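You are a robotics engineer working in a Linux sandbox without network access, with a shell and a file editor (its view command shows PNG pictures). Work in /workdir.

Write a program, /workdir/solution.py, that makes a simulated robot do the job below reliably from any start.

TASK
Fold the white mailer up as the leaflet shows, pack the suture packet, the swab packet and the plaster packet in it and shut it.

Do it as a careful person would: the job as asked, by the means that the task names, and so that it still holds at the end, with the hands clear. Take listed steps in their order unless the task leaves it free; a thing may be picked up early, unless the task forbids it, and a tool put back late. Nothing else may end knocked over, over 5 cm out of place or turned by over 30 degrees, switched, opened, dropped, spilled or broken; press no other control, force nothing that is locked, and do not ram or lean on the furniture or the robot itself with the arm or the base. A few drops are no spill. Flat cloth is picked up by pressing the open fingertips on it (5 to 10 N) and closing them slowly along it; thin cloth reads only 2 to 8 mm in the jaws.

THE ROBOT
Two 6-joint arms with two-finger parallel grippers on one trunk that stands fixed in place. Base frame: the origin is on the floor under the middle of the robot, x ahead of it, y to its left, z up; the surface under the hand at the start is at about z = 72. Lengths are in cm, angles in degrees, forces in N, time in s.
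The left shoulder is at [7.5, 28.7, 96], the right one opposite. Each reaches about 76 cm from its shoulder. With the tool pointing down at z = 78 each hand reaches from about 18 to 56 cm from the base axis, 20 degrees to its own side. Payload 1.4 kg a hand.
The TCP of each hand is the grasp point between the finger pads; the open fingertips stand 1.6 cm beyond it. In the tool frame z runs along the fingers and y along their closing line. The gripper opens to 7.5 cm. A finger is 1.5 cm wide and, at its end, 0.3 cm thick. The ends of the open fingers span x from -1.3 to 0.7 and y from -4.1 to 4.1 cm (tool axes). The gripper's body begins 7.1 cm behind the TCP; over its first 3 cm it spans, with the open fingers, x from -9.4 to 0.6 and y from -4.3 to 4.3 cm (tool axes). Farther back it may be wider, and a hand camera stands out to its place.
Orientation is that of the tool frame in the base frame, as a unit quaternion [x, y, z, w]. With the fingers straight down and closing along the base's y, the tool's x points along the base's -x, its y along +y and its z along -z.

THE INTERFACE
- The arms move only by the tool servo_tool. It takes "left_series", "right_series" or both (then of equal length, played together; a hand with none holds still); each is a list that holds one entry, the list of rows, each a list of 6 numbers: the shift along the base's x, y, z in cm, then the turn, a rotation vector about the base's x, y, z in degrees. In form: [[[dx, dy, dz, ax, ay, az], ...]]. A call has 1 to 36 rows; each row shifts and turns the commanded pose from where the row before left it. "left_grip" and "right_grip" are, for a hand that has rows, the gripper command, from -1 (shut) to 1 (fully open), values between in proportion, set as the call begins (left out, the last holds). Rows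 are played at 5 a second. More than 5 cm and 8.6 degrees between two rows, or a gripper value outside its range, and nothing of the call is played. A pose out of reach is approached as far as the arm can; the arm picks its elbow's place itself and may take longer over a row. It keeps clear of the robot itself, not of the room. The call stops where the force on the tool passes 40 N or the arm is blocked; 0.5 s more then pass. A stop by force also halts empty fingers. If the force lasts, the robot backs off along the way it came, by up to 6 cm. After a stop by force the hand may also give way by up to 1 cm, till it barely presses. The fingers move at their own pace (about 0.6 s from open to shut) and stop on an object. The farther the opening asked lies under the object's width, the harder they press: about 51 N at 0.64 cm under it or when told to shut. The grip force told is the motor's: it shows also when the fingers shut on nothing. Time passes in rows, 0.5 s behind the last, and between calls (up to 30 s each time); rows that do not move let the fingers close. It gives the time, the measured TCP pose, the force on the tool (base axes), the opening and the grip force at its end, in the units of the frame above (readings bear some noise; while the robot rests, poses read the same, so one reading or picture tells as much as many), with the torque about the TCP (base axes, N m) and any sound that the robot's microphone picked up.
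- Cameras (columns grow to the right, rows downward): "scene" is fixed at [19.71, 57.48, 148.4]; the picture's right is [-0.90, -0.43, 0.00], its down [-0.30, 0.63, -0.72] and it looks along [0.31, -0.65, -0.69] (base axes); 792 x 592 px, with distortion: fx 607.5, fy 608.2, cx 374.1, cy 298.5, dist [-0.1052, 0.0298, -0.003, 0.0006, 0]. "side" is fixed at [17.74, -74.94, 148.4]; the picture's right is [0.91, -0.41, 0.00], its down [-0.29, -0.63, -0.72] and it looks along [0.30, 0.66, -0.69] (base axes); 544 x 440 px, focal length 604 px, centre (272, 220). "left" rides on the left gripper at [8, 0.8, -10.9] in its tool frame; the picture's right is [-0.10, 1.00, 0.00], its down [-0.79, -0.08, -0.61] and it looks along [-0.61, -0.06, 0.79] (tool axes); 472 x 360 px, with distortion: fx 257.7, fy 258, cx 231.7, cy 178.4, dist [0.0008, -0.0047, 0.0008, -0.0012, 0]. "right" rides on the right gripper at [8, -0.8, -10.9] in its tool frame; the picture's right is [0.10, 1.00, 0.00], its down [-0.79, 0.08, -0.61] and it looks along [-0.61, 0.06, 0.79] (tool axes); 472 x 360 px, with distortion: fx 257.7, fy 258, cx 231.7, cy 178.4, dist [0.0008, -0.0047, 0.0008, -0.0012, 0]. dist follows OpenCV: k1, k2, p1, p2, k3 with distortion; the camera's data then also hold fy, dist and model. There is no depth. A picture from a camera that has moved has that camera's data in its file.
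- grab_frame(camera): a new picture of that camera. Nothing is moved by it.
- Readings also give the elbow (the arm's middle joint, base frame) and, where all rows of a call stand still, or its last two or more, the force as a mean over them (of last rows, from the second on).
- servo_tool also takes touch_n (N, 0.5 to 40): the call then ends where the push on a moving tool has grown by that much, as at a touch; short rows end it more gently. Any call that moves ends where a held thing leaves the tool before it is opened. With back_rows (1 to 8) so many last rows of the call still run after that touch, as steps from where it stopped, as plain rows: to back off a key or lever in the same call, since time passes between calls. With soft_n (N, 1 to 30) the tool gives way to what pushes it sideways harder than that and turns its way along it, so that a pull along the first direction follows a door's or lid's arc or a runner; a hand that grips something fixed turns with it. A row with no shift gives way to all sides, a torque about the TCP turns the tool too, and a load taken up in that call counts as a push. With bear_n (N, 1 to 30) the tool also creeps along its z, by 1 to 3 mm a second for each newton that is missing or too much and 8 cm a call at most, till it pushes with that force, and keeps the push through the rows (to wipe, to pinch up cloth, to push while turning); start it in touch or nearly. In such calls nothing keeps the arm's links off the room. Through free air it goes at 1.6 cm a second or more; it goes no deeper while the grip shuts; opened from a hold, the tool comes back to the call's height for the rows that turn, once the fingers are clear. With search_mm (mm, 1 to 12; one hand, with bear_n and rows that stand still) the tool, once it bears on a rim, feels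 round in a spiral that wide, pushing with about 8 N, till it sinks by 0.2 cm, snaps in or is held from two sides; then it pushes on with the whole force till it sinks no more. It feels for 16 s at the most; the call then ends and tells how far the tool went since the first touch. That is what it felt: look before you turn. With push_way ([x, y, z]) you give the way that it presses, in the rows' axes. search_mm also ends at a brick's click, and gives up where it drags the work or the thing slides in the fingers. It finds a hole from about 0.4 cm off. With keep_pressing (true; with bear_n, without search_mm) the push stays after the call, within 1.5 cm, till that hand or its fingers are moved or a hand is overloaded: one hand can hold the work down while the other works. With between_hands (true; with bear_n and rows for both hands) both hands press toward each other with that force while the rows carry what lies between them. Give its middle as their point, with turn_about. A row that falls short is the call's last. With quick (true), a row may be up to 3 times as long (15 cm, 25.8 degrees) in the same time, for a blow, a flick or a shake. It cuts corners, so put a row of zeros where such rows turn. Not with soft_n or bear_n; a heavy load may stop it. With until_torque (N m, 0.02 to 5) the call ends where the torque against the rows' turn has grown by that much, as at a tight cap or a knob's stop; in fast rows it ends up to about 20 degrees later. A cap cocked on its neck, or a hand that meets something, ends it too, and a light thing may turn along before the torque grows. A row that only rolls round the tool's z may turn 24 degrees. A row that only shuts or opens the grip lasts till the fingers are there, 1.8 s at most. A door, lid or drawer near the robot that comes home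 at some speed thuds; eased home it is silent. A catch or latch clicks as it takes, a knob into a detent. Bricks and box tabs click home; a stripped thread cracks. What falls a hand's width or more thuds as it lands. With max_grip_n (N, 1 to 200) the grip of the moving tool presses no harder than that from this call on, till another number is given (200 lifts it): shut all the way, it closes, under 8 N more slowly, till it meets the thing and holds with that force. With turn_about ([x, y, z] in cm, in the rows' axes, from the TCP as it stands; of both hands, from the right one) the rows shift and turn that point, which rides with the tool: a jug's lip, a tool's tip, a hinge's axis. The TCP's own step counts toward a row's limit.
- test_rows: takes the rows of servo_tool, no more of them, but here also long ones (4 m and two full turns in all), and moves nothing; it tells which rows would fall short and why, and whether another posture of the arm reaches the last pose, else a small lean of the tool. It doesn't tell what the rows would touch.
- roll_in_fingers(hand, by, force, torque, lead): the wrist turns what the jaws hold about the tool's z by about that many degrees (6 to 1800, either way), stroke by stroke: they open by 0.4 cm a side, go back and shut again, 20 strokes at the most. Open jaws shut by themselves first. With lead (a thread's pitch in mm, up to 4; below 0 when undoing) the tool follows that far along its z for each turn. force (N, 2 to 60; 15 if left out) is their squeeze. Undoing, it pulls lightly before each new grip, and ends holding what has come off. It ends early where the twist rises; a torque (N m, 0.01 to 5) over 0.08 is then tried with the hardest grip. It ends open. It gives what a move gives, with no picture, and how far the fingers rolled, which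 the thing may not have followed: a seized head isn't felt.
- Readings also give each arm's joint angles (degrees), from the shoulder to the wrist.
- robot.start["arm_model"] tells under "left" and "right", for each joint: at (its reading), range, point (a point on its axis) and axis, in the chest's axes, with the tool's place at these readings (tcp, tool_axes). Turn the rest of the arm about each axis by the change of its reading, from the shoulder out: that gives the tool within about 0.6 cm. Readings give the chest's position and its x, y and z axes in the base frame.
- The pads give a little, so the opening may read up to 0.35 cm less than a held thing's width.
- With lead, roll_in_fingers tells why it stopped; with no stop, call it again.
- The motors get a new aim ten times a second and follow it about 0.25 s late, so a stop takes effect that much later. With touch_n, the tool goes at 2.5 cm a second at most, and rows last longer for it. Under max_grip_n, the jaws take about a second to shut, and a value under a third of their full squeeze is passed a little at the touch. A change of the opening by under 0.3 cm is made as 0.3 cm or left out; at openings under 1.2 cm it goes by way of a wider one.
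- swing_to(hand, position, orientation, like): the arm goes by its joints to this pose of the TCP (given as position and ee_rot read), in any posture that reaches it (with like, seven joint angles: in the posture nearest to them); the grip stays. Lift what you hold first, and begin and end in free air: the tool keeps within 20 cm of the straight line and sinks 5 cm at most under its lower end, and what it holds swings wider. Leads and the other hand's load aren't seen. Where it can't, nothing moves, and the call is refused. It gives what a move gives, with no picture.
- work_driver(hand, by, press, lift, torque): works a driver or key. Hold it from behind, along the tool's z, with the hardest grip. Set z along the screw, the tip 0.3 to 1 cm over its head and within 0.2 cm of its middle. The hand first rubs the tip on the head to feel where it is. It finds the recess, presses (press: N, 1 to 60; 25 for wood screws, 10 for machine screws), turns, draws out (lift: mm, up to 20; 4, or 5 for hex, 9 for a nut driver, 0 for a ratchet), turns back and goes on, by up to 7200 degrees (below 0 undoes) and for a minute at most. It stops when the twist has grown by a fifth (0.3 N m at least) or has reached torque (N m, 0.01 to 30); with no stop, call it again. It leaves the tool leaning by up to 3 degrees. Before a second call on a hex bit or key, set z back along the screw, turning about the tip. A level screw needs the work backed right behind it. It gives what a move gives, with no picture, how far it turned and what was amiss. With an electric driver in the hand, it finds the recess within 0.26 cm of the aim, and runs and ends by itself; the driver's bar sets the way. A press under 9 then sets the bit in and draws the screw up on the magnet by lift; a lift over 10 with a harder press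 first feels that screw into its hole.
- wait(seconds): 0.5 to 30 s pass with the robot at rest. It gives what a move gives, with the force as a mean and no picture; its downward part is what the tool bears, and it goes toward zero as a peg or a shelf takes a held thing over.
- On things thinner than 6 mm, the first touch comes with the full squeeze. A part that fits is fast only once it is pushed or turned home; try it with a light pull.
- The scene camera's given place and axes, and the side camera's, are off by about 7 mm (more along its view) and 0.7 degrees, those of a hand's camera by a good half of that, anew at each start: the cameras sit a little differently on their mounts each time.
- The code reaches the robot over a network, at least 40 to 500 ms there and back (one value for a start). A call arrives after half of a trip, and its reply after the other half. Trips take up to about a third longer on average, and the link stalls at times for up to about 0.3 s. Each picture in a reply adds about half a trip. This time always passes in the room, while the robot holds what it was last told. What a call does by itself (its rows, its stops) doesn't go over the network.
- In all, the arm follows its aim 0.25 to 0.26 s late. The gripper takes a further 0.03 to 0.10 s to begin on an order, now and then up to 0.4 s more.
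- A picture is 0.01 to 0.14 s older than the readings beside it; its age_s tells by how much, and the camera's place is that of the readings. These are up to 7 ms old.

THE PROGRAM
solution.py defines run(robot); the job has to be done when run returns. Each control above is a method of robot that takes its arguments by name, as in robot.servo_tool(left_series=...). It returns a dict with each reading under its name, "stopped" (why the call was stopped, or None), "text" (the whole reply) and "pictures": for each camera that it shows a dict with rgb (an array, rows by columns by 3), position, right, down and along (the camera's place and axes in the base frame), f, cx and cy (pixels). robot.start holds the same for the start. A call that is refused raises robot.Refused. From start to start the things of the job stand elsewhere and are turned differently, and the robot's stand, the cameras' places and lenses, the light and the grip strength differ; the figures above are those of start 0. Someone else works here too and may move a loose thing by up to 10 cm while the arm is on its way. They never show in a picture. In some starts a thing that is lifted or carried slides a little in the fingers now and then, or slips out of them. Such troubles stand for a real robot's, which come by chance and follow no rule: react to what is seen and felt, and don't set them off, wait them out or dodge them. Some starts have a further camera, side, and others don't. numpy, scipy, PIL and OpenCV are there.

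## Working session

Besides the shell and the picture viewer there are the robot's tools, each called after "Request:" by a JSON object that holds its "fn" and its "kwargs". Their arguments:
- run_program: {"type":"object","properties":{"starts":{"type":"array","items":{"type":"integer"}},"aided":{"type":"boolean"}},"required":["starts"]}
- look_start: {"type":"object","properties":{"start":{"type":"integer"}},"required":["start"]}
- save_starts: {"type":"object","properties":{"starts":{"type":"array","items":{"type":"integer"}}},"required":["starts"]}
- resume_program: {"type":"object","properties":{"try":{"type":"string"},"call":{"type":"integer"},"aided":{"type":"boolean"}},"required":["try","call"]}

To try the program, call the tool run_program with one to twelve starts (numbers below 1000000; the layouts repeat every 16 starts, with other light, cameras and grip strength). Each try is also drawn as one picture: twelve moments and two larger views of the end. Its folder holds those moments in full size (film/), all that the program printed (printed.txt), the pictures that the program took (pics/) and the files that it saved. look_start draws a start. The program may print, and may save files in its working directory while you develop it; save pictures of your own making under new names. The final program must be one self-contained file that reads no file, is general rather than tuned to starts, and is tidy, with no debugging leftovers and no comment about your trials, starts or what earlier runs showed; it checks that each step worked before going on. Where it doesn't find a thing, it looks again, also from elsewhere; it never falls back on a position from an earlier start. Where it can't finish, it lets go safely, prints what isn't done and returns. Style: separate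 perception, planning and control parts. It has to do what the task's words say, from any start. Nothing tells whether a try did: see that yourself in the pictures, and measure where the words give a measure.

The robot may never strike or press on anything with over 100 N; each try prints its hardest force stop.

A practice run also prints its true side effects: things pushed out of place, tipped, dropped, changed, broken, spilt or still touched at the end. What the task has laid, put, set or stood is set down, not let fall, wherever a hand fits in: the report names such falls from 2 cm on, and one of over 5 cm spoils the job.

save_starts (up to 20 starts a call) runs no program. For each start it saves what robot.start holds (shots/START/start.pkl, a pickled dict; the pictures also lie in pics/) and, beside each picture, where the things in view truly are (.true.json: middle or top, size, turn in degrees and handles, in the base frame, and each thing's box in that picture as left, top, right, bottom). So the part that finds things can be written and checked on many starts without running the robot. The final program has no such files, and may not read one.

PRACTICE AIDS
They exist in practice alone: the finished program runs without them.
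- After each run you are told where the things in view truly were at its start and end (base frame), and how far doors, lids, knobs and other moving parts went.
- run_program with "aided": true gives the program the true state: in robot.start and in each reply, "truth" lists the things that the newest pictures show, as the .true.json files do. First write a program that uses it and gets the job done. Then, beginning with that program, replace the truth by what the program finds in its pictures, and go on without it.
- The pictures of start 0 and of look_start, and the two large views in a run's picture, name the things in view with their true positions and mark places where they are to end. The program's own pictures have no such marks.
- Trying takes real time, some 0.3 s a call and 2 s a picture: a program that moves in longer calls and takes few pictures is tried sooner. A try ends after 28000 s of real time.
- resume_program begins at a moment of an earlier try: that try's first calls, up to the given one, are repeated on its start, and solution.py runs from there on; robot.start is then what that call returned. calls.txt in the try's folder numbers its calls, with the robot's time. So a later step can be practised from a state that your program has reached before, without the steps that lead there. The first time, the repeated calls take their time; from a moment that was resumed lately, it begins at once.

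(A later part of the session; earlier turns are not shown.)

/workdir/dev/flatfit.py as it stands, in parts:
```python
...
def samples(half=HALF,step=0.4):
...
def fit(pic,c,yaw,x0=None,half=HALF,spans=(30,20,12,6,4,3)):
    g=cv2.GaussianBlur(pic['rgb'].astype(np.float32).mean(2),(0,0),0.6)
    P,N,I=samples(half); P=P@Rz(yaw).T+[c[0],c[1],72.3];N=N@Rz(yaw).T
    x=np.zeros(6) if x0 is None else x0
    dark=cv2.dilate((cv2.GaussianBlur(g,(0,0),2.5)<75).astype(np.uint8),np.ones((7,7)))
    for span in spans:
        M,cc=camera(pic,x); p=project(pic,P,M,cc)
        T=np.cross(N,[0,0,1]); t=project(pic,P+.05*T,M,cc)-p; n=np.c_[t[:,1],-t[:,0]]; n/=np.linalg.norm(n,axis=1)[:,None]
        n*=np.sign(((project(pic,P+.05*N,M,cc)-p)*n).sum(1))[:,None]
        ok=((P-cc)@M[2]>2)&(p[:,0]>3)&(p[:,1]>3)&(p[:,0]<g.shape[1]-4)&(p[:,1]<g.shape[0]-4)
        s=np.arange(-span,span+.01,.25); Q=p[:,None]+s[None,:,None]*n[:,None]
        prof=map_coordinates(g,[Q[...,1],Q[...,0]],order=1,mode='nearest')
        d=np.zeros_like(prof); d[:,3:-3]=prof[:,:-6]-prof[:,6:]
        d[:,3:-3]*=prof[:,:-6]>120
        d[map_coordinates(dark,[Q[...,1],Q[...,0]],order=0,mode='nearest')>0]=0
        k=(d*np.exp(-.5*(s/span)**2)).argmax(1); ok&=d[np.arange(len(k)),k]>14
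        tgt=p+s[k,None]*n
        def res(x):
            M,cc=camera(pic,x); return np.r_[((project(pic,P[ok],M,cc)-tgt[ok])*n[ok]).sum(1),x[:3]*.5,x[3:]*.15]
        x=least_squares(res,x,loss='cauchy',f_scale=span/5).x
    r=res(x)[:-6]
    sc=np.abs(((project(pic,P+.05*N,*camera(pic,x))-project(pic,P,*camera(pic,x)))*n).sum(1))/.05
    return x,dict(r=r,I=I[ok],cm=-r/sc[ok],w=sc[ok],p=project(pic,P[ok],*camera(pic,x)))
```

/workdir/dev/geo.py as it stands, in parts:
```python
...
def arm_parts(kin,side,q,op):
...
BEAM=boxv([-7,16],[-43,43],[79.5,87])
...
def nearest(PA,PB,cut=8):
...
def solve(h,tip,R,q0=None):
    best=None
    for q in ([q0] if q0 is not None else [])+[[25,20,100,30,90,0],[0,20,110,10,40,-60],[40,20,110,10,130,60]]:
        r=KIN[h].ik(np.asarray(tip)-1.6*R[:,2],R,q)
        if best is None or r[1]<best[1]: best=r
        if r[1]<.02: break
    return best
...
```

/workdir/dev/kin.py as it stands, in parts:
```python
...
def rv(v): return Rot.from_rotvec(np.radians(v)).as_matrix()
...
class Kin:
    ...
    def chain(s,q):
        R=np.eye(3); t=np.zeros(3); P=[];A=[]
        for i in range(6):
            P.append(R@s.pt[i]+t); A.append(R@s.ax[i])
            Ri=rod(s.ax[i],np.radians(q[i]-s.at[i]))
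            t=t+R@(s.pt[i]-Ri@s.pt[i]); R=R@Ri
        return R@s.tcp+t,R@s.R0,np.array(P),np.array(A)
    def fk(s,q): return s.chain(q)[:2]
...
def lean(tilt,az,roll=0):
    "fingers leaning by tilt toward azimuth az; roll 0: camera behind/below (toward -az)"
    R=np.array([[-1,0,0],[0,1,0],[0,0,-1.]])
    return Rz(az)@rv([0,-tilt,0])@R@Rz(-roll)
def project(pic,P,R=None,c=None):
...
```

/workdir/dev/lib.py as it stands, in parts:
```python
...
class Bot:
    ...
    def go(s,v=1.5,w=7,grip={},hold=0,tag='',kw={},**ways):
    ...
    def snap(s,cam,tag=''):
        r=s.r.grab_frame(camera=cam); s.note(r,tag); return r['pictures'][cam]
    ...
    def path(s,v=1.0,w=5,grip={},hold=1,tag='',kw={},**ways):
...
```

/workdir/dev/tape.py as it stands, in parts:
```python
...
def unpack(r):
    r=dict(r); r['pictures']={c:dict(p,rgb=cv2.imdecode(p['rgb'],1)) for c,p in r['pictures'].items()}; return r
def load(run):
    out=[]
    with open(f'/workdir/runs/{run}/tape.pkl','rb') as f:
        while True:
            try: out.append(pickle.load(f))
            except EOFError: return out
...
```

Request:
{"fn": "resume_program", "kwargs": {"try": "runs/017_start10", "call": 39, "aided": true}}

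```text
start 10: the program ran to its end; ended at 173 s after 14 calls; force stops 0; side effects: kit box is still touched; picture: runs/018_start10/film.png
truly, at the start (base frame, cm): white mailer middle [39.2, -7.0, 72.1], turned -89.0 degrees; suture packet middle [35.2, 26.6, 72.8], turned 143.0 degrees; white mailer inside top [39.6, -7.0, 72.3], turned -89.0 degrees; swab packet middle [55.9, 17.0, 72.8], turned -37.0 degrees; plaster packet middle [63.1, -27.2, 72.8], turned -47.0 degrees; white mailer right outer wall middle [39.3, -19.5, 72.1], turned to -0.0 degrees (shut 90.0, open 0.0); white mailer right front ear middle [30.9, -18.5, 72.1], turned to -0.0 degrees (shut 90.0, open 0.0); white mailer right wall top middle [39.3, -23.0, 72.1], turned to 0.0 degrees (shut 90.0, open 0.0); white mailer front wall middle [30.7, -7.1, 72.1], turned to 0.0 degrees (shut 90.0, open 0.0); white mailer right back ear middle [47.7, -18.3, 72.1], turned to 0.0 degrees (shut 90.0, open 0.0); white mailer right inner wall middle [39.4, -26.4, 72.1], turned to 0.0 degrees (shut 90.0, open 0.0); white mailer back wall middle [47.8, -6.9, 72.1], turned to -0.0 degrees (shut 90.0, open 0.0); white mailer right lid wing middle [56.2, -17.4, 72.1], turned to 0.0 degrees (shut 90.0, open 0.0); white mailer left front ear middle [30.7, 4.3, 72.1], turned to -0.0 degrees (shut 90.0, open 0.0); white mailer left outer wall middle [39.1, 5.5, 72.1], turned to -0.0 degrees (shut 90.0, open 0.0); white mailer lid middle [56.1, -6.9, 72.1], turned to -0.0 degrees (shut 90.0, open 0.0)
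truly, at the end (base frame, cm): white mailer middle [38.9, -7.1, 72.1], turned -91.0 degrees; suture packet middle [35.2, 26.6, 72.8], turned 143.0 degrees; white mailer inside top [39.3, -7.1, 72.3], turned -91.0 degrees; swab packet middle [55.9, 17.0, 72.8], turned -37.0 degrees; plaster packet middle [63.1, -27.2, 72.8], turned -47.0 degrees; white mailer right outer wall middle [38.7, -19.6, 72.1], turned to 0.0 degrees (shut 90.0, open 0.0); white mailer back wall middle [47.5, -7.2, 72.1], turned to 0.0 degrees (shut 90.0, open 0.0); white mailer right inner wall middle [38.7, -23.0, 75.3], turned to 87.7 degrees (shut 90.0, open 0.0); white mailer right back ear middle [47.2, -18.6, 72.2], turned to 0.0 degrees (shut 90.0, open 0.0); white mailer right wall top middle [38.7, -23.1, 72.2], turned to 10.3 degrees (shut 90.0, open 0.0); white mailer front wall middle [30.4, -7.0, 72.2], turned to 0.0 degrees (shut 90.0, open 0.0); white mailer right front ear middle [30.3, -18.3, 72.2], turned to 0.0 degrees (shut 90.0, open 0.0); white mailer lid middle [55.9, -7.3, 72.1], turned to -0.0 degrees (shut 90.0, open 0.0); white mailer right lid wing middle [55.7, -17.9, 72.2], turned to 0.0 degrees (shut 90.0, open 0.0); white mailer left outer wall middle [39.1, 5.4, 72.2], turned to 0.0 degrees (shut 90.0, open 0.0); white mailer left back ear middle [47.5, 4.2, 72.2], turned to 0.0 degrees (shut 90.0, open 0.0)
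truly, parts that move: white mailer right outer wall turns from 90 (shut) to 0 (open) degrees: -0 at the start, -0 to 4.2 on the way, 0 at the end; white mailer right front ear turns from 90 (shut) to 0 (open) degrees: -0 at the start, -0 to -0 on the way, 0 at the end; white mailer right wall top turns from 90 (shut) to 0 (open) degrees: 0 at the start, -0.3 to 25.7 on the way, 10.3 at the end; white mailer front wall turns from 90 (shut) to 0 (open) degrees: 0 at the start, 0 to 0 on the way, 0 at the end; white mailer right back ear turns from 90 (shut) to 0 (open) degrees: 0 at the start, 0 to 0 on the way, 0 at the end; white mailer right inner wall turns from 90 (shut) to 0 (open) degrees: 0 at the start, 0 to 154.2 on the way, 87.7 at the end; white mailer back wall turns from 90 (shut) to 0 (open) degrees: -0 at the start, -0 to -0 on the way, 0 at the end; white mailer right lid wing turns from 90 (shut) to 0 (open) degrees: 0 at the start, 0 to 0 on the way, 0 at the end
#39 back125 r tip=[ -1.21 -17.78   4.52] F=[-3.3, 2.4, 0.9] op=0.0/40.8 RinnerW=76 Rwall_top=4 box [39.0, -7.2, 72.2] -90.0 t0 
#40 free 125 r tip=[ -1.31 -23.24   4.05] F=[-3.1, 2.1, 1.3] op=0.0/40.9 RinnerW=59 Rwall_top=1 box [39.0, -7.2, 72.2] -91.0 t0 
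[('RinnerW', 59.1), ('Rwall_top', 1.4)]
#41 hold l tip=[ 1.79 -6.27  0.63] F=[-0.9, 1.0, 14.1] op=0.0/42.2 RinnerW=59 Rwall_top=1 box [38.9, -7.1, 72.1] -91.0 t0 
#42 push125 r tip=[ -1.41 -14.24   3.75] F=[0.7, -2.7, 2.2] op=0.0/41.1 RinnerW=116 RouterW=3 Rwall_top=8 box [38.9, -7.1, 72.1] -91.0 t0 
#43 held r tip=[ -1.45 -14.16   3.54] F=[-0.6, -1.4, 1.8] op=0.0/40.5 RinnerW=119 RouterW=2 Rwall_top=8 box [38.9, -7.1, 72.1] -91.0 t0 
#45 free 125 r tip=[ -1.37 -23.19   4.14] F=[-3.1, 2.4, 1.4] op=0.0/41.3 RinnerW=70 RouterW=1 Rwall_top=1 box [38.9, -7.1, 72.1] -91.0 t0 
[('RinnerW', 70.2), ('RouterW', 0.9), ('Rwall_top', 1.4)]
#46 push150 r tip=[ -1.63 -12.89   2.3 ] F=[-0.3, -2.9, 3.4] op=0.0/40.7 RinnerW=154 Rwall_top=8 box [38.9, -7.1, 72.1] -91.0 t0 
#48 free 150 r tip=[ -1.42 -23.19   4.08] F=[-3.1, 3.0, 1.4] op=0.0/41.4 RinnerW=81 Rwall_top=1 box [38.9, -7.1, 72.1] -91.0 t0 
[('RouterW', 0.6), ('RinnerW', 81.0), ('Rwall_top', 1.4)]
#49 push170 r tip=[ -1.61 -12.48   1.65] F=[-0.6, -6.3, 11.8] op=0.0/41.1 RinnerW=154 Rwall_top=26 box [38.9, -7.1, 72.1] -91.0 t0 
#51 free 170 r tip=[ -1.54 -23.12   4.11] F=[-3.6, 2.5, 2.5] op=0.0/41.2 RinnerW=88 Rwall_top=10 box [38.9, -7.1, 72.1] -91.0 t0 
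[('RinnerW', 87.7), ('Rwall_top', 10.3)]
#52 waited r tip=[ -1.43 -23.26   4.09] F=[-2.2, 1.3, 1.0] op=0.0/40.4 RinnerW=88 Rwall_top=10 box [38.9, -7.1, 72.1] -91.0 t0
```

```bash
cd /workdir
cat > dev/gen_cal.py <<'E'
from geo import *
import flatfit
rng=np.random.default_rng(1)
st=pickle.load(open('/workdir/shots/10/start.pkl','rb'))
def campic(h,p,R):
    pic=dict(st['pictures'][h]); p0=np.array(st[h+'_position']); R0=Rot.from_quat(st[h+'_ee_rot']).as_matrix(); D=R@R0.T
    pic.update(position=p+D@(np.array(pic['position'])-p0),**{k:D@np.array(pic[k]) for k in('right','down','along')}); return pic
PARK={h:solve(h,(27,g*36,98),lean(0,0,0))[0] for h,g in(('left',1),('right',-1))}
P,N,I=flatfit.samples()
def ok(h,q):
    A=arm_parts(KIN[h],h,q,7.5); o='left' if h=='right' else 'right'
    allv=np.vstack([v for k,v in A.items()])
    if allv[:,2].min()<76.5 or allv[:,0].max()>60: return False
    if nearest({k:v for k,v in A.items() if k!='upper'},{'b':BEAM},3)[0]<3: return False
    return nearest(A,arm_parts(KIN[o],o,PARK[o],7.5),5)[0]>=5
if __name__=='__main__':
  out={'park':PARK}
  for h,g in(('left',1),('right',-1)):
    L=[PARK[h]]
    while len(L)<31:
        tip=np.array([rng.uniform(29,52),g*rng.uniform(-10,22),rng.uniform(78,88)]); R=lean(rng.uniform(0,55),-g*rng.uniform(-20,130),rng.uniform(-100,100))
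        q,e=solve(h,tip,R)
        if e>.02 or (np.minimum(q-KIN[h].rng[:,0],KIN[h].rng[:,1]-q)<4).any(): continue
        pic=campic(h,*KIN[h].fk(q)); W=P+[38,0,72.3]; px=project(pic,W); vis=((W-pic['position'])@pic['along']>3)&(px[:,0]>10)&(px[:,0]<460)&(px[:,1]>10)&(px[:,1]<260)
        if vis.sum()<130 or not all(ok(h,L[-1]+t*(q-L[-1])) for t in np.linspace(.15,1,7)): continue
        if len(L)==30 and not all(ok(h,q+t*(L[0]-q)) for t in np.linspace(.15,1,7)): continue
        L.append(q)
    out[h]=L[1:]; print(np.round(np.array(L)).min(0),np.round(np.array(L)).max(0))
  pickle.dump(out,open('/workdir/tmp/calposes.pkl','wb')); print(PARK,KIN['left'].rng,KIN['right'].rng)
E
cd dev; time python3 gen_cal.py; cd ..
cat > solution.py <<'E'
import sys; sys.path.insert(0,'/workdir/dev')
from lib import *
def run(robot):
    b=Bot(robot); C=pickle.load(open('/workdir/tmp/calposes.pkl','rb')); Q={h:b.q(h) for h in S}
    def way(h,q):
        n=int(np.abs(q-Q[h]).max()/4)+2; w=[b.kin[h].fk(Q[h]+t*(q-Q[h])) for t in np.linspace(0,1,n)[1:]]; Q[h]=q; return w
    b.go(v=4.9,w=8.5,**{h:way(h,C['park'][h]) for h in S}); b.snap('scene')
    for h in S:
        for q in C[h]: b.go(v=4.9,w=8.5,hold=2,**{h:way(h,q)}); b.snap(h)
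        b.go(v=4.9,w=8.5,**{h:way(h,C['park'][h])})
E
python3 dev/dry.py 9
```

```text
[ -13.  -18.   55.  -41.   54. -104.] [ 61.  53. 163.  79. 134.  85.]
[ -13.   -7.   43.  -12.   39. -111.] [ 69.  61. 153.  79. 133. 102.]
{'left': array([-13.27097637,  -2.38258951, 103.29919769,  79.08151519,
        90.00551116, -13.27934227]), 'right': array([-13.29859013,  -2.36971947, 103.28410597,  79.08565133,
        89.99711824, -13.29955867])} [[-148.  173.]
 [ -88.  118.]
 [   2.  175.]
 [ -88.   88.]
 [   2.  178.]
 [-118.  118.]] [[-148.  173.]
 [ -88.  118.]
 [   2.  175.]
 [ -88.   88.]
 [   2.  178.]
 [-118.  118.]]
real	0m12.210s
user	0m11.526s
sys	0m0.272s
```

Request:
{"fn": "run_program", "kwargs": {"starts": [9,3,10,26], "aided": true}}

```text
start 9: the program ran to its end; ended at 286 s after 127 calls; force stops 0; side effects: none; picture: runs/019_start9/film.png
truly, at the start (base frame, cm): white mailer middle [39.3, 10.5, 72.1], turned -95.0 degrees; suture packet middle [41.1, 48.0, 72.8], turned -169.0 degrees; white mailer inside top [39.7, 10.5, 72.3], turned -95.0 degrees; swab packet middle [64.5, 25.7, 72.8], turned 40.0 degrees; plaster packet middle [42.7, -30.7, 72.8], turned -121.0 degrees; white mailer right front ear middle [29.9, -0.1, 72.1], turned to -0.0 degrees (shut 90.0, open 0.0); white mailer right wall top middle [37.9, -5.4, 72.1], turned to 0.0 degrees (shut 90.0, open 0.0); white mailer right outer wall middle [38.2, -2.0, 72.1], turned to -0.0 degrees (shut 90.0, open 0.0); white mailer right inner wall middle [37.6, -8.8, 72.1], turned to 0.0 degrees (shut 90.0, open 0.0); white mailer front wall middle [30.8, 11.3, 72.1], turned to -0.0 degrees (shut 90.0, open 0.0); white mailer right back ear middle [46.7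, -1.6, 72.1], turned to 0.0 degrees (shut 90.0, open 0.0); white mailer left front ear middle [31.9, 22.6, 72.1], turned to -0.0 degrees (shut 90.0, open 0.0); white mailer left outer wall middle [40.4, 23.0, 72.1], turned to -0.0 degrees (shut 90.0, open 0.0); white mailer back wall middle [47.8, 9.7, 72.1], turned to -0.0 degrees (shut 90.0, open 0.0); white mailer left wall top middle [40.7, 26.4, 72.1], turned to 0.0 degrees (shut 90.0, open 0.0); white mailer left inner wall middle [41.0, 29.8, 72.1], turned to 0.0 degrees (shut 90.0, open 0.0)
truly, at the end (base frame, cm): white mailer middle [39.3, 10.5, 72.1], turned -95.0 degrees; suture packet middle [41.1, 48.0, 72.8], turned -169.0 degrees; white mailer inside top [39.7, 10.5, 72.3], turned -95.0 degrees; swab packet middle [64.5, 25.7, 72.8], turned 40.0 degrees; plaster packet middle [42.7, -30.7, 72.8], turned -121.0 degrees; white mailer left front ear middle [31.9, 22.6, 72.1], turned to -0.0 degrees (shut 90.0, open 0.0); white mailer left inner wall middle [41.0, 29.8, 72.1], turned to 0.0 degrees (shut 90.0, open 0.0); white mailer left wall top middle [40.7, 26.4, 72.1], turned to 0.0 degrees (shut 90.0, open 0.0); white mailer left outer wall middle [40.4, 23.0, 72.1], turned to -0.0 degrees (shut 90.0, open 0.0); suture hank middle [38.8, 56.1, 75.7], turned -90.0 degrees; suture hank middle [38.8, 59.1, 75.7], turned -90.0 degrees; white mailer front wall middle [30.8, 11.3, 72.1], turned to -0.0 degrees (shut 90.0, open 0.0); suture hank middle [38.8, 62.1, 75.7], turned -90.0 degrees; white mailer left back ear middle [48.7, 21.1, 72.1], turned to 0.0 degrees (shut 90.0, open 0.0); suture hank middle [38.8, 65.1, 75.7], turned -90.0 degrees; hank block middle [38.8, 63.5, 73.4], turned -90.0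 degrees
truly, parts that move: white mailer right front ear turns from 90 (shut) to 0 (open) degrees: -0 at the start, -0 to -0 on the way, -0 at the end; white mailer right wall top turns from 90 (shut) to 0 (open) degrees: 0 at the start, 0 to 0 on the way, 0 at the end; white mailer right outer wall turns from 90 (shut) to 0 (open) degrees: -0 at the start, -0 to -0 on the way, -0 at the end; white mailer right inner wall turns from 90 (shut) to 0 (open) degrees: 0 at the start, 0 to 0 on the way, 0 at the end; white mailer front wall turns from 90 (shut) to 0 (open) degrees: -0 at the start, -0 to -0 on the way, -0 at the end; white mailer right back ear turns from 90 (shut) to 0 (open) degrees: 0 at the start, 0 to 0 on the way, 0 at the end; white mailer left front ear turns from 90 (shut) to 0 (open) degrees: -0 at the start, -0 to -0 on the way, -0 at the end; white mailer left outer wall turns from 90 (shut) to 0 (open) degrees: -0 at the start, -0 to -0 on the way, -0 at the end

start 3: the program ran to its end; ended at 316 s after 127 calls; force stops 0; side effects: none; picture: runs/019_start3/film.png
truly, at the start (base frame, cm): white mailer middle [35.3, 5.6, 72.1], turned -92.0 degrees; suture packet middle [37.5, 37.2, 72.8], turned 17.0 degrees; white mailer inside top [35.7, 5.6, 72.3], turned -92.0 degrees; swab packet middle [58.9, 28.5, 72.8], turned -123.0 degrees; plaster packet middle [42.7, -40.2, 72.8], turned -45.0 degrees; suture hank middle [33.8, 58.1, 75.7], turned -90.0 degrees; suture hank middle [33.8, 55.1, 75.7], turned -90.0 degrees; suture hank middle [33.8, 61.1, 75.7], turned -90.0 degrees; suture hank middle [33.8, 52.1, 75.7], turned -90.0 degrees; suture hank middle [33.8, 49.1, 75.7], turned -90.0 degrees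; suture hank middle [33.8, 46.1, 75.7], turned -90.0 degrees; hank block middle [33.8, 53.5, 73.4], turned -90.0 degrees; white mailer right front ear middle [26.6, -5.5, 72.1], turned to -0.0 degrees (shut 90.0, open 0.0); domed lid middle [48.3, 55.0, 75.5], turned -90.0 degrees; white mailer right outer wall middle [34.9, -6.9, 72.1], turned to -0.0 degrees (shut 90.0, open 0.0); white mailer right wall top middle [34.8, -10.4, 72.1], turned to 0.0 degrees (shut 90.0, open 0.0)
truly, at the end (base frame, cm): white mailer middle [35.3, 5.6, 72.1], turned -92.0 degrees; suture packet middle [37.5, 37.2, 72.8], turned 17.0 degrees; white mailer inside top [35.7, 5.6, 72.3], turned -92.0 degrees; swab packet middle [58.9, 28.5, 72.8], turned -123.0 degrees; plaster packet middle [42.7, -40.2, 72.8], turned -45.0 degrees; white mailer left inner wall middle [35.9, 25.0, 72.1], turned to 0.0 degrees (shut 90.0, open 0.0); hank block middle [33.8, 53.5, 73.4], turned -90.0 degrees; white mailer left wall top middle [35.8, 21.6, 72.1], turned to 0.0 degrees (shut 90.0, open 0.0); white mailer left front ear middle [27.3, 17.2, 72.1], turned to -0.0 degrees (shut 90.0, open 0.0); white mailer left outer wall middle [35.7, 18.1, 72.1], turned to -0.0 degrees (shut 90.0, open 0.0); white mailer right inner wall middle [34.7, -13.8, 72.1], turned to 0.0 degrees (shut 90.0, open 0.0); white mailer left back ear middle [44.1, 16.7, 72.1], turned to 0.0 degrees (shut 90.0, open 0.0); domed lid middle [48.3, 55.0, 75.5], turned -90.0 degrees; white mailer right wall top middle [34.8, -10.4, 72.1], turned to 0.0 degrees (shut 90.0, open 0.0); white mailer right outer wall middle [34.9, -6.9, 72.1], turned to -0.0 degrees (shut 90.0, open 0.0); white mailer front wall middle [26.8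, 5.9, 72.1], turned to -0.0 degrees (shut 90.0, open 0.0)
truly, parts that move: white mailer right front ear turns from 90 (shut) to 0 (open) degrees: -0 at the start, -0 to -0 on the way, -0 at the end; white mailer right outer wall turns from 90 (shut) to 0 (open) degrees: -0 at the start, -0 to -0 on the way, -0 at the end; white mailer right wall top turns from 90 (shut) to 0 (open) degrees: 0 at the start, 0 to 0 on the way, 0 at the end; white mailer left inner wall turns from 90 (shut) to 0 (open) degrees: 0 at the start, 0 to 0 on the way, 0 at the end; white mailer left wall top turns from 90 (shut) to 0 (open) degrees: 0 at the start, 0 to 0 on the way, 0 at the end; white mailer left front ear turns from 90 (shut) to 0 (open) degrees: -0 at the start, -0 to -0 on the way, -0 at the end; white mailer left outer wall turns from 90 (shut) to 0 (open) degrees: -0 at the start, -0 to -0 on the way, -0 at the end; white mailer left back ear turns from 90 (shut) to 0 (open) degrees: 0 at the start, 0 to 0 on the way, 0 at the end

start 10: the program ran to its end; ended at 318 s after 127 calls; force stops 0; side effects: none; picture: runs/019_start10/film.png
truly, at the start (base frame, cm): white mailer middle [39.2, -7.0, 72.1], turned -89.0 degrees; suture packet middle [35.2, 26.6, 72.8], turned 143.0 degrees; white mailer inside top [39.6, -7.0, 72.3], turned -89.0 degrees; swab packet middle [55.9, 17.0, 72.8], turned -37.0 degrees; plaster packet middle [63.1, -27.2, 72.8], turned -47.0 degrees; white mailer right outer wall middle [39.3, -19.5, 72.1], turned to -0.0 degrees (shut 90.0, open 0.0); white mailer right front ear middle [30.9, -18.5, 72.1], turned to -0.0 degrees (shut 90.0, open 0.0); white mailer right wall top middle [39.3, -23.0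, 72.1], turned to 0.0 degrees (shut 90.0, open 0.0); white mailer front wall middle [30.7, -7.1, 72.1], turned to 0.0 degrees (shut 90.0, open 0.0); white mailer right back ear middle [47.7, -18.3, 72.1], turned to 0.0 degrees (shut 90.0, open 0.0); white mailer right inner wall middle [39.4, -26.4, 72.1], turned to 0.0 degrees (shut 90.0, open 0.0); white mailer back wall middle [47.8, -6.9, 72.1], turned to -0.0 degrees (shut 90.0, open 0.0); white mailer right lid wing middle [56.2, -17.4, 72.1], turned to 0.0 degrees (shut 90.0, open 0.0); white mailer left front ear middle [30.7, 4.3, 72.1], turned to -0.0 degrees (shut 90.0, open 0.0); white mailer left outer wall middle [39.1, 5.5, 72.1], turned to -0.0 degrees (shut 90.0, open 0.0); white mailer lid middle [56.1, -6.9, 72.1], turned to -0.0 degrees (shut 90.0, open 0.0)
truly, at the end (base frame, cm): white mailer middle [39.2, -7.0, 72.1], turned -89.0 degrees; suture packet middle [35.2, 26.6, 72.8], turned 143.0 degrees; white mailer inside top [39.6, -7.0, 72.3], turned -89.0 degrees; swab packet middle [55.9, 17.0, 72.8], turned -37.0 degrees; plaster packet middle [63.1, -27.2, 72.8], turned -47.0 degrees; suture hank middle [33.8, 41.1, 75.7], turned -90.0 degrees; suture hank middle [33.8, 44.1, 75.7], turned -90.0 degrees; suture hank middle [33.8, 47.1, 75.7], turned -90.0 degrees; suture hank middle [33.8, 50.1, 75.7], turned -90.0 degrees; hank block middle [33.8, 48.5, 73.4], turned -90.0 degrees; suture hank middle [33.8, 53.1, 75.7], turned -90.0 degrees; white mailer right inner wall middle [39.4, -26.4, 72.1], turned to 0.0 degrees (shut 90.0, open 0.0); suture hank middle [33.8, 56.1, 75.7], turned -90.0 degrees; white mailer right wall top middle [39.3, -23.0, 72.1], turned to 0.0 degrees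 (shut 90.0, open 0.0); white mailer right front ear middle [30.9, -18.5, 72.1], turned to -0.0 degrees (shut 90.0, open 0.0); white mailer right outer wall middle [39.3, -19.5, 72.1], turned to -0.0 degrees (shut 90.0, open 0.0)
truly, parts that move: white mailer right outer wall turns from 90 (shut) to 0 (open) degrees: -0 at the start, -0 to -0 on the way, -0 at the end; white mailer right front ear turns from 90 (shut) to 0 (open) degrees: -0 at the start, -0 to -0 on the way, -0 at the end; white mailer right wall top turns from 90 (shut) to 0 (open) degrees: 0 at the start, 0 to 0 on the way, 0 at the end; white mailer front wall turns from 90 (shut) to 0 (open) degrees: 0 at the start, 0 to 0 on the way, 0 at the end; white mailer right back ear turns from 90 (shut) to 0 (open) degrees: 0 at the start, 0 to 0 on the way, 0 at the end; white mailer right inner wall turns from 90 (shut) to 0 (open) degrees: 0 at the start, 0 to 0 on the way, 0 at the end; white mailer back wall turns from 90 (shut) to 0 (open) degrees: -0 at the start, -0 to -0 on the way, -0 at the end; white mailer right lid wing turns from 90 (shut) to 0 (open) degrees: 0 at the start, 0 to 0 on the way, 0 at the end

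start 26: the program ran to its end; ended at 292 s after 127 calls; force stops 0; side effects: none; picture: runs/019_start26/film.png
truly, at the start (base frame, cm): white mailer middle [39.2, -7.0, 72.1], turned -89.0 degrees; suture packet middle [35.2, 26.6, 72.8], turned 143.0 degrees; white mailer inside top [39.6, -7.0, 72.3], turned -89.0 degrees; swab packet middle [55.9, 17.0, 72.8], turned -37.0 degrees; plaster packet middle [63.1, -27.2, 72.8], turned -47.0 degrees; white mailer left inner wall middle [39.0, 12.4, 72.1], turned to 0.0 degrees (shut 90.0, open 0.0); white mailer right outer wall middle [39.3, -19.5, 72.1], turned to -0.0 degrees (shut 90.0, open 0.0); white mailer left wall top middle [39.0, 9.0, 72.1], turned to 0.0 degrees (shut 90.0, open 0.0); white mailer right front ear middle [30.9, -18.5, 72.1], turned to -0.0 degrees (shut 90.0, open 0.0); white mailer front wall middle [30.7, -7.1, 72.1], turned to 0.0 degrees (shut 90.0, open 0.0); white mailer right wall top middle [39.3, -23.0, 72.1], turned to 0.0 degrees (shut 90.0, open 0.0); white mailer left outer wall middle [39.1, 5.5, 72.1], turned to -0.0 degrees (shut 90.0, open 0.0); white mailer right back ear middle [47.7, -18.3, 72.1], turned to 0.0 degrees (shut 90.0, open 0.0); white mailer left front ear middle [30.7, 4.3, 72.1], turned to -0.0 degrees (shut 90.0, open 0.0); white mailer back wall middle [47.8, -6.9, 72.1], turned to -0.0 degrees (shut 90.0, open 0.0); white mailer right inner wall middle [39.4, -26.4, 72.1], turned to 0.0 degrees (shut 90.0, open 0.0)
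truly, at the end (base frame, cm): white mailer middle [39.2, -7.0, 72.1], turned -89.0 degrees; suture packet middle [35.2, 26.6, 72.8], turned 143.0 degrees; white mailer inside top [39.6, -7.0, 72.3], turned -89.0 degrees; swab packet middle [55.9, 17.0, 72.8], turned -37.0 degrees; plaster packet middle [63.1, -27.2, 72.8], turned -47.0 degrees; suture hank middle [33.8, 41.1, 75.7], turned -90.0 degrees; suture hank middle [33.8, 44.1, 75.7], turned -90.0 degrees; suture hank middle [33.8, 47.1, 75.7], turned -90.0 degrees; suture hank middle [33.8, 50.1, 75.7], turned -90.0 degrees; hank block middle [33.8, 48.5, 73.4], turned -90.0 degrees; suture hank middle [33.8, 53.1, 75.7], turned -90.0 degrees; white mailer right inner wall middle [39.4, -26.4, 72.1], turned to 0.0 degrees (shut 90.0, open 0.0); white mailer right wall top middle [39.3, -23.0, 72.1], turned to 0.0 degrees (shut 90.0, open 0.0); white mailer right front ear middle [30.9, -18.5, 72.1], turned to -0.0 degrees (shut 90.0, open 0.0); white mailer right outer wall middle [39.3, -19.5, 72.1], turned to -0.0 degrees (shut 90.0, open 0.0); domed lid middle [48.3, 50.0, 75.5], turned -90.0 degrees
truly, parts that move: white mailer left inner wall turns from 90 (shut) to 0 (open) degrees: 0 at the start, 0 to 0 on the way, 0 at the end; white mailer right outer wall turns from 90 (shut) to 0 (open) degrees: -0 at the start, -0 to -0 on the way, -0 at the end; white mailer left wall top turns from 90 (shut) to 0 (open) degrees: 0 at the start, 0 to 0 on the way, 0 at the end; white mailer right front ear turns from 90 (shut) to 0 (open) degrees: -0 at the start, -0 to -0 on the way, -0 at the end; white mailer front wall turns from 90 (shut) to 0 (open) degrees: 0 at the start, 0 to 0 on the way, 0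 at the end; white mailer right wall top turns from 90 (shut) to 0 (open) degrees: 0 at the start, 0 to 0 on the way, 0 at the end; white mailer left outer wall turns from 90 (shut) to 0 (open) degrees: -0 at the start, -0 to -0 on the way, -0 at the end; white mailer right back ear turns from 90 (shut) to 0 (open) degrees: 0 at the start, 0 to 0 on the way, 0 at the end
```

```bash
ls /workdir/runs
```

```text
002_start4
003_start10
004_start10
005_start10
006_start10
007_start10
008_start10
009_start10
010_start3
011_start10
012_start10
013_start10
014_start10
015_start10
016_start10
017_start10
018_start10
019_start10
019_start26
019_start3
019_start9
```

```bash
cd /workdir/dev; cat > cal_extract.py <<'E'
from kin import *
import tape,flatfit,pickle,sys
out=[]
for run in sys.argv[1:]:
    T=tape.load(run); st=tape.unpack(T[0][2]); m=[t for t in st['truth'] if t['name']=='white mailer'][0]; c=np.array(m['centre']); yaw=m['yaw']+90
    hist=[]
    for name,a,r in T:
        if 'left_position' in r: last=r; hist.append(r)
        if name=='grab_frame' and a['camera'] in('left','right'):
            h=a['camera']; pic=tape.unpack(r)['pictures'][h]; best=None
            for x0 in (np.zeros(6),[0,0,-1,0,3,0],[0,0,-1,2,2,0],[0,0,-1,-2,2,0]):
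                try: x,o=flatfit.fit(pic,c,yaw,np.array(x0,float))
                except Exception as e: continue
                sc=(np.abs(o['r'])<.6).sum()
                if best is None or sc>best[0]: best=(sc,x,o)
                if sc>.85*len(o['r']) and sc>90: break
            if best is None: continue
            sc,x,o=best; good=np.abs(o['r'])<1.0
            out.append(dict(run=run,h=h,c=c,yaw=yaw,pic={k:v for k,v in pic.items() if k!='rgb'},x=x,n=len(o['r']),sc=sc,P=o['P'][good],tgt=o['tgt'][good],nn=o['n'][good],q=np.array(last[h+'_joint angles'])[J],qprev=np.array(hist[-2][h+'_joint angles'])[J],p=np.array(last[h+'_position']),R=Rot.from_quat(last[h+'_ee_rot']).as_matrix(),chest=(last.get('chest position'),last.get('chest axes')),F=last[h+'_wrist_force']))
    print(run,[(d['sc'],d['n']) for d in out if d['run']==run and d['sc']<.75*d['n']])
pickle.dump(out,open('/workdir/tmp/caldata.pkl','wb'))
E
sed -i "s/return x,dict(r=r,/return x,dict(P=P[ok],tgt=tgt[ok],n=n[ok],r=r,/" flatfit.py
time python3 cal_extract.py 019_start9 019_start3 019_start10 019_start26; python3 - <<'E'
import pickle,numpy as np
np.set_printoptions(precision=2,suppress=True,linewidth=200)
D=pickle.load(open('/workdir/tmp/caldata.pkl','rb')); print(len(D),np.percentile([d['sc'] for d in D],[5,25,50,75]))
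for d in D[::30]: print(d['run'],d['h'],d['x'],d['chest'],{k:v for k,v in d['pic'].items() if k in('f','cx','cy','age_s')})
E
```

```text
019_start9 [(np.int64(149), 202)]
019_start3 [(np.int64(74), 108)]
019_start10 [(np.int64(97), 147)]
019_start26 [(np.int64(95), 148)]
240 [ 87.9  124.   150.   186.25]
019_start9 left [ 0.51  0.14  0.02 -0.16  2.52 -0.47] ([0.0, 0.02, 95.99], [[1.0, 0.0, 0.0], [0.0, 1.0, 0.0], [0.0, 0.0, 1.0]]) {'f': 257.7, 'cx': 231.7, 'cy': 178.4, 'age_s': 0.022}
019_start9 right [-0.08 -0.73  0.08 -1.18 -1.15  2.8 ] ([0.0, 0.02, 95.99], [[1.0, 0.0, 0.0], [0.0, 1.0, 0.0], [0.0, 0.0, 1.0]]) {'f': 257.7, 'cx': 231.7, 'cy': 178.4, 'age_s': 0.056}
019_start3 left [ 0.8   0.85  0.74  2.16 -1.03 -3.14] ([0.0, 0.02, 96.0], [[1.0, 0.0, 0.0], [0.0, 1.0, 0.0], [0.0, 0.0, 1.0]]) {'f': 257.7, 'cx': 231.7, 'cy': 178.4, 'age_s': 0.018}
019_start3 right [-0.75  0.62  0.07  3.06 -1.55 -2.37] ([0.0, 0.02, 96.0], [[1.0, 0.0, 0.0], [0.0, 1.0, 0.0], [0.0, 0.0, 1.0]]) {'f': 257.7, 'cx': 231.7, 'cy': 178.4, 'age_s': 0.043}
019_start10 left [ 0.11  0.4  -0.65 -0.59  3.62  0.93] ([0.01, -0.0, 96.0], [[1.0, 0.0, 0.0], [0.0, 1.0, 0.0], [0.0, 0.0, 1.0]]) {'f': 257.7, 'cx': 231.7, 'cy': 178.4, 'age_s': 0.04}
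019_start10 right [-0.65  0.39 -0.02 -1.76 -1.71 -0.53] ([0.01, -0.0, 96.0], [[1.0, 0.0, 0.0], [0.0, 1.0, 0.0], [0.0, 0.0, 1.0]]) {'f': 257.7, 'cx': 231.7, 'cy': 178.4, 'age_s': 0.022}
019_start26 left [-0.7   0.26 -0.69  0.34  3.89  1.38] ([-0.0, 0.0, 96.01], [[1.0, 0.0, 0.0], [0.0, 1.0, 0.0], [0.0, 0.0, 1.0]]) {'f': 257.7, 'cx': 231.7, 'cy': 178.4, 'age_s': 0.085}
019_start26 right [-0.4   0.26 -0.38 -1.62 -0.92 -0.91] ([-0.0, 0.0, 96.01], [[1.0, 0.0, 0.0], [0.0, 1.0, 0.0], [0.0, 0.0, 1.0]]) {'f': 257.7, 'cx': 231.7, 'cy': 178.4, 'age_s': 0.117}
real	1m14.284s
user	1m12.571s
sys	0m0.604s
```

```bash
cd /workdir/dev; cat > cal_fit.py <<'E'
from geo import *
from scipy.optimize import least_squares
import sys
np.set_printoptions(precision=2,suppress=True,linewidth=200)
D=[d for d in pickle.load(open('/workdir/tmp/caldata.pkl','rb')) if d['sc']>70 and d['sc']>.75*d['n']]
def skew(a): return np.array([[0,-a[2],a[1]],[a[2],0,-a[0]],[-a[1],a[0],0]])
def grav(k,q):
    p,R,P,A=k.chain(q); g=np.array([0,0,-9.81])
    ms=[(1,(P[1]+P[2])/2,1),(1.1,(P[2]+P[3])/2,2),(.5,P[3]+(p-P[3])*.2,3),(.8,p+R@[-3,0,-12],5)]
    return np.array([sum(A[j]@np.cross((c-P[j])/100,m*g) for m,c,l in ms if l>=j) for j in range(6)])
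for d in D:
    pic=d['pic']; c0=np.array(pic['position']); M=np.array([pic['right'],pic['down'],pic['along']])
    def res(x): return ((project(pic,d['P'],M@rv(x[3:]).T,c0+x[:3])-d['tgt'])*d['nn']).sum(1)
    r0=res(d['x']); Jm=np.array([(res(d['x']+1e-4*e)-r0)/1e-4 for e in np.eye(6)]).T
    C=np.linalg.inv(Jm.T@Jm/(.3**2*6))+np.diag([.02]*3+[.05]*3)**2
    d['W']=np.linalg.cholesky(np.linalg.inv(C)).T; d['C']=C
    k=KIN[d['h']]; p,R,P,A=k.chain(d['q']); d['J']=np.vstack([np.cross(A,c0-P).T*np.pi/180,A.T]); d['tau']=grav(k,d['q']); d['c0']=c0
    d['tip']=p+1.6*R[:,2]; d['Pj']=P; d['Aj']=A
    d['M']=np.block([[R,np.zeros((3,3))],[np.zeros((3,3)),R]])
    d['Bs']=np.block([[np.eye(3),-skew(c0-[6,30*(1 if d['h']=='left' else -1),96])*np.pi/180],[np.zeros((3,3)),np.eye(3)]])
    d['T']=np.c_[np.eye(3),-skew(d['tip']-c0)*np.pi/180]
def feats(d,use):
    F=[];s=[]
    def add(M,sig): F.append(M); s.extend(np.broadcast_to(sig,M.shape[1]))
    q=np.radians(d['q'])
    add(d['J'],2); add(d['M'],[.4]*3+[.5]*3)
    if 'g' in use: add(d['J']*d['tau'],[.3,.3,.3,1,1,1])
    if 'sg' in use: add(d['J']*np.tanh(d['tau']/.1),.5)
    if 'dir' in use: add(d['J']*np.sign(d['q']-d['qprev']),.5)
    if 'base' in use: add(d['Bs'],[.4]*3+[.5]*3)
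    if 'lin' in use: add(d['J']*q,1)
    if 'sin' in use: add(d['J']*np.sin(q),1); add(d['J']*np.cos(q),1)
    if 'sin2' in use: add(d['J']*np.sin(2*q),1); add(d['J']*np.cos(2*q),1)
    if 'blank' in use: add(np.block([[np.eye(3),-skew(d['c0']-d['c'])*np.pi/180],[np.zeros((3,3)),np.eye(3)]])[:,[0,1,5]],[.04,.04,.3])
    return np.hstack(F),np.array(s)
def fit(G,use):
    Fs=[feats(d,use) for d in G]; s=Fs[0][1]
    A=np.vstack([d['W']@f[0] for d,f in zip(G,Fs)]); y=np.concatenate([d['W']@d['x'] for d in G])
    w=np.linalg.solve(A.T@A+np.diag(1/s**2),A.T@y)
    return w,np.array([d['x']-f[0]@w for d,f in zip(G,Fs)]),np.sqrt(np.mean((A@w-y)**2))
if __name__=='__main__':
  print('meas tip sd',np.median([np.sqrt(np.diag(d['T']@d['C']@d['T'].T)) for d in D],0))
  for use in(['blank'],['blank','g'],['blank','sg'],['blank','dir'],['blank','base'],['blank','lin'],['blank','sin'],['blank','g','sg'],['blank','g','dir'],['blank','g','base'],['blank','g','lin'],['blank','g','sin'],['blank','g','sg','sin'],['blank','g','sg','sin','base','dir','sin2']):
    E=[];chi=[]
    for key in sorted({(d['run'],d['h']) for d in D}):
        G=[d for d in D if (d['run'],d['h'])==key]; w,r,c=fit(G,use); E+=[d['T']@x for d,x in zip(G,r)]; chi.append(c)
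    print(use,'tip rms',np.sqrt(np.mean(np.square(E),0)),'chi',np.array(chi))
E
python3 cal_fit.py
```

```text
meas tip sd [0.04 0.04 0.04]
['blank'] tip rms [0.11 0.15 0.13] chi [3.06 3.4  3.06 3.41 3.15 3.16 2.94 2.89]
['blank', 'g'] tip rms [0.1  0.14 0.13] chi [2.72 3.1  2.68 3.15 2.97 2.86 2.81 2.5 ]
['blank', 'sg'] tip rms [0.11 0.14 0.13] chi [2.78 3.09 2.78 3.17 3.12 2.95 2.88 2.52]
['blank', 'dir'] tip rms [0.09 0.12 0.12] chi [2.17 2.91 2.14 2.91 2.59 2.53 2.34 2.04]
['blank', 'base'] tip rms [0.11 0.14 0.1 ] chi [2.53 2.8  2.61 2.77 2.5  2.9  2.48 2.67]
['blank', 'lin'] tip rms [0.1  0.15 0.13] chi [2.66 3.24 2.65 3.24 2.96 2.79 2.83 2.53]
['blank', 'sin'] tip rms [0.1  0.14 0.13] chi [2.57 3.18 2.52 3.21 2.88 2.77 2.66 2.36]
['blank', 'g', 'sg'] tip rms [0.1  0.14 0.13] chi [2.69 3.07 2.65 3.13 2.95 2.86 2.81 2.46]
['blank', 'g', 'dir'] tip rms [0.08 0.12 0.12] chi [1.91 2.66 1.86 2.69 2.49 2.34 2.24 1.68]
['blank', 'g', 'base'] tip rms [0.1  0.13 0.1 ] chi [2.17 2.53 2.28 2.53 2.35 2.49 2.34 2.22]
['blank', 'g', 'lin'] tip rms [0.1  0.14 0.13] chi [2.47 3.07 2.43 3.11 2.87 2.74 2.76 2.41]
['blank', 'g', 'sin'] tip rms [0.09 0.14 0.12] chi [2.41 2.94 2.31 3.02 2.8  2.63 2.63 2.18]
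['blank', 'g', 'sg', 'sin'] tip rms [0.1  0.14 0.12] chi [2.4  2.94 2.3  3.01 2.79 2.63 2.63 2.17]
['blank', 'g', 'sg', 'sin', 'base', 'dir', 'sin2'] tip rms [0.07 0.1  0.08] chi [1.24 1.61 1.31 1.69 1.65 1.58 1.54 1.02]
```

```bash
cd /workdir/dev; cat > /tmp/a.py <<'E'
import sys; sys.path.insert(0,'/workdir/dev')
from cal_fit import *
use=['g','dir','base','blank']
for key in sorted({(d['h'],d['run']) for d in D}):
    G=[d for d in D if (d['h'],d['run'])==key]; w,r,c=fit(G,use)
    print(key,'%.2f'%c,'\n off',w[:6],'cam',w[6:12],'\n g',w[12:18],'dir',w[18:24],'base',w[24:30])
G=[d for d in D if d['h']=='right' and d['run']=='019_start10']; w,r,c=fit(G,use)
for d,x in list(zip(G,r))[:30]: print(np.round(d['q']),np.round(d['q']-d['qprev']),np.linalg.solve(d['J'],x))
E
python3 /tmp/a.py
```

```text
('left', '019_start10') 1.35 
 off [-0.77 -0.93  0.3   3.54 -0.15  0.73] cam [ 0.1   0.26  0.03  0.47 -0.48 -0.21] 
 g [ 0.    0.06  0.01  0.51  1.54 -0.18] dir [-0.16 -0.11 -0.05 -0.03 -0.08 -0.08] base [ 1.13 -0.34 -0.54 -0.19 -0.04  0.05]
('left', '019_start26') 1.46 
 off [-0.73 -0.98  0.39  3.61 -0.06  0.88] cam [ 0.2  -0.31 -0.24 -0.08  0.28  0.17] 
 g [ 0.    0.06 -0.02  0.49  1.43 -0.5 ] dir [-0.16 -0.12 -0.07 -0.05 -0.08 -0.1 ] base [ 0.87 -0.17 -0.54 -0.08 -0.02  0.05]
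('left', '019_start3') 1.78 
 off [-0.2   1.18 -0.87  0.39 -1.27 -3.94] cam [-0.41  0.39 -0.15  0.32  0.04  0.1 ] 
 g [ 0.    0.03  0.01  0.4   1.27 -0.07] dir [-0.15 -0.05 -0.   -0.04 -0.11 -0.07] base [-0.28 -0.05 -0.25 -0.12 -1.24  0.01]
('left', '019_start9') 1.66 
 off [-0.64  0.3   0.23  1.99 -1.84 -0.01] cam [-0.59  0.09  0.47  0.12  0.01  0.03] 
 g [ 0.    0.03 -0.01  0.32  1.24 -1.16] dir [-0.16 -0.05  0.01 -0.02 -0.09 -0.07] base [ 0.73 -0.03 -0.12  0.31 -0.65  0.04]
('right', '019_start10') 2.00 
 off [ 0.75  0.52 -0.13  0.24  1.55  1.03] cam [ 0.46  0.14 -0.3  -0.11 -0.44 -0.02] 
 g [ 0.    0.04 -0.04  0.67  0.57 -0.45] dir [-0.17 -0.08 -0.04 -0.04 -0.11 -0.08] base [ 0.09 -0.18 -0.17 -0.1  -0.99  0.05]
('right', '019_start26') 1.99 
 off [ 0.73  0.52 -0.01 -0.01  1.5   1.44] cam [ 0.23 -0.06  0.13 -0.15  0.37  0.04] 
 g [ 0.    0.04 -0.03  0.58  0.56 -0.24] dir [-0.16 -0.09 -0.04 -0.05 -0.11 -0.1 ] base [ 0.02 -0.21 -0.12 -0.08 -1.03  0.05]
('right', '019_start3') 1.84 
 off [-0.14  0.11 -0.5  -2.54 -0.69  2.  ] cam [-0.11  0.31 -0.15 -0.34  0.37  0.12] 
 g [ 0.    0.05  0.04  0.65  1.12 -0.21] dir [-0.18 -0.04 -0.   -0.03 -0.12 -0.12] base [-1.35 -0.51 -0.16  0.37 -0.82 -0.01]
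('right', '019_start9') 1.29 
 off [ 0.36  0.2  -0.41 -0.29  0.69 -2.58] cam [ 0.03 -0.1  -0.29  0.38  0.05 -0.07] 
 g [ 0.    0.05  0.08  0.66  1.29 -0.98] dir [-0.19 -0.09 -0.04 -0.04 -0.14 -0.11] base [-0.17 -0.14 -0.24  0.29 -0.9   0.02]
[41. 31. 94. 48. 92. 35.] [ 54.  33. -10. -31.   2.  48.] [ 0.29  0.24 -0.43  0.44  0.29  0.4 ]
[ 13.  36.  88.  60.  60. -38.] [-29.   5.  -6.  13. -32. -73.] [-0.34  0.28 -0.07 -0.12 -0.29 -0.49]
[ 17.  36. 100.  42.  81. -49.] [  4.  -0.  12. -18.  21. -10.] [-0.12 -0.06  0.18 -0.12 -0.11 -0.09]
[  24.   26.   99.   46.   79. -109.] [  7.  -9.  -0.   5.  -2. -60.] [ 0.09 -0.19  0.19 -0.04  0.2  -0.02]
[ 17.  33.  99.  52.  40. -25.] [ -6.   7.  -0.   5. -39.  84.] [ 0.42 -0.03  0.09 -0.84  0.16  0.87]
[ 43.  33.  89.  46.  79. -47.] [ 16. -20.  30. -20. -11. -20.] [ 0.09  0.94 -1.54  1.19  0.02 -0.28]
[  21.   29.  109.   21.   78. -100.] [-21.  -4.  20. -26.  -1. -53.] [ 0.02 -0.24  0.56 -0.51 -0.03  0.13]
[ 42.  18. 117.  24.  79. -26.] [ 21. -11.   8.   3.   1.  75.] [ 0.12  0.29 -0.29  0.08  0.19  0.12]
[ 14.  30. 108.  32.  58.   0.] [-29.  12.  -8.   8. -20.  26.] [-0.17  0.04 -0.17  0.38 -0.05 -0.13]
[ 43.  -1. 146.  -3. 132. -24.] [ 29. -30.  38. -34.  73. -24.] [-0.37 -0.39  0.34 -0.35 -0.37 -0.34]
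[  5.  37.  83.  54.  54. -96.] [-38.  38. -64.  57. -78. -72.] [ 0.1  -0.03  0.19 -0.12  0.04  0.14]
[56. 60. 54. 64. 93. -5.] [ 51.  22. -29.   9.  39.  91.] [ 0.1   1.52 -2.77  1.91  0.14 -0.14]
[40. 38. 92. 23. 83. 45.] [-16. -22.  38. -40.  -9.  50.] [ 0.12  0.37 -0.35  0.01  0.28  0.01]
[ 13.  38.  92.  60.  64. -55.] [ -27.    0.   -0.   36.  -19. -100.] [-0.03  0.2  -0.02 -0.24 -0.04 -0.09]
[28. 38. 77. 49. 79. -6.] [ 15.   0. -15. -11.  14.  49.] [ 0.32 -0.19  0.4  -0.38  0.53  0.64]
[29. 51. 52. 56. 81. 40.] [  1.  12. -24.   7.   2.  46.] [ 0.3   1.07 -2.49  1.81  0.55  0.62]
[33. 56. 46. 65. 89. 24.] [  4.   6.  -6.   9.   9. -16.] [ 0.33  1.83 -3.73  2.52  0.48  0.61]
[ 62.  24. 122.  -5. 125. 101.] [ 29. -32.  76. -70.  36.  77.] [-0.11  0.19 -0.13 -0.29  0.07 -0.37]
[ 45.  37.  84.  44. 106.  41.] [-17.  13. -38.  49. -20. -60.] [ 0.29  0.59 -0.94  0.76  0.31  0.51]
[  4.  34. 112.  28.  45. -19.] [-41.  -3.  28. -16. -61. -60.] [-0.19  0.62 -0.86  0.9  -0.27 -0.71]
[ 53.  28.  94.  42.  99. -16.] [ 49.  -6. -18.  14.  54.   3.] [ 0.25  0.57 -0.72  0.4   0.16  0.13]
[ 42.  12. 132.  11.  77. -53.] [-11. -16.  38. -31. -22. -36.] [ 0.08 -0.09  0.25 -0.29  0.06  0.  ]
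[ 13.  -6. 153. -11.  64. -69.] [-30. -18.  21. -22. -13. -16.] [ 0.44 -0.    0.22 -0.56  0.27  0.4 ]
[ 50.   1. 149.  -6. 123. -36.] [38.  7. -4.  5. 58. 33.] [-0.6  -0.57  0.27 -0.04 -0.66 -0.46]
[ 34.  33. 104.  41.  92. -28.] [-17.  32. -45.  47. -31.   8.] [-0.12  0.13 -0.27  0.32 -0.06 -0.08]
[ 40.  34.  84.  50.  77. -23.] [  7.   0. -20.   9. -14.   4.] [ 0.03  0.83 -1.15  0.73 -0.   -0.07]
[  26.   16.  111.   44.   72. -110.] [-15. -18.  28.  -6.  -5. -86.] [ 0.24 -0.32  0.18  0.01  0.42  0.04]
[ 69.  29. 100.  30. 123. -11.] [ 43.  14. -11. -14.  51.  99.] [-0.1   0.46 -0.53  0.18 -0.06 -0.22]
[30. 59. 50. 64. 89. 61.] [-39.  30. -51.  34. -34.  72.] [ 0.17  0.6  -1.32  0.95  0.3   0.24]
```

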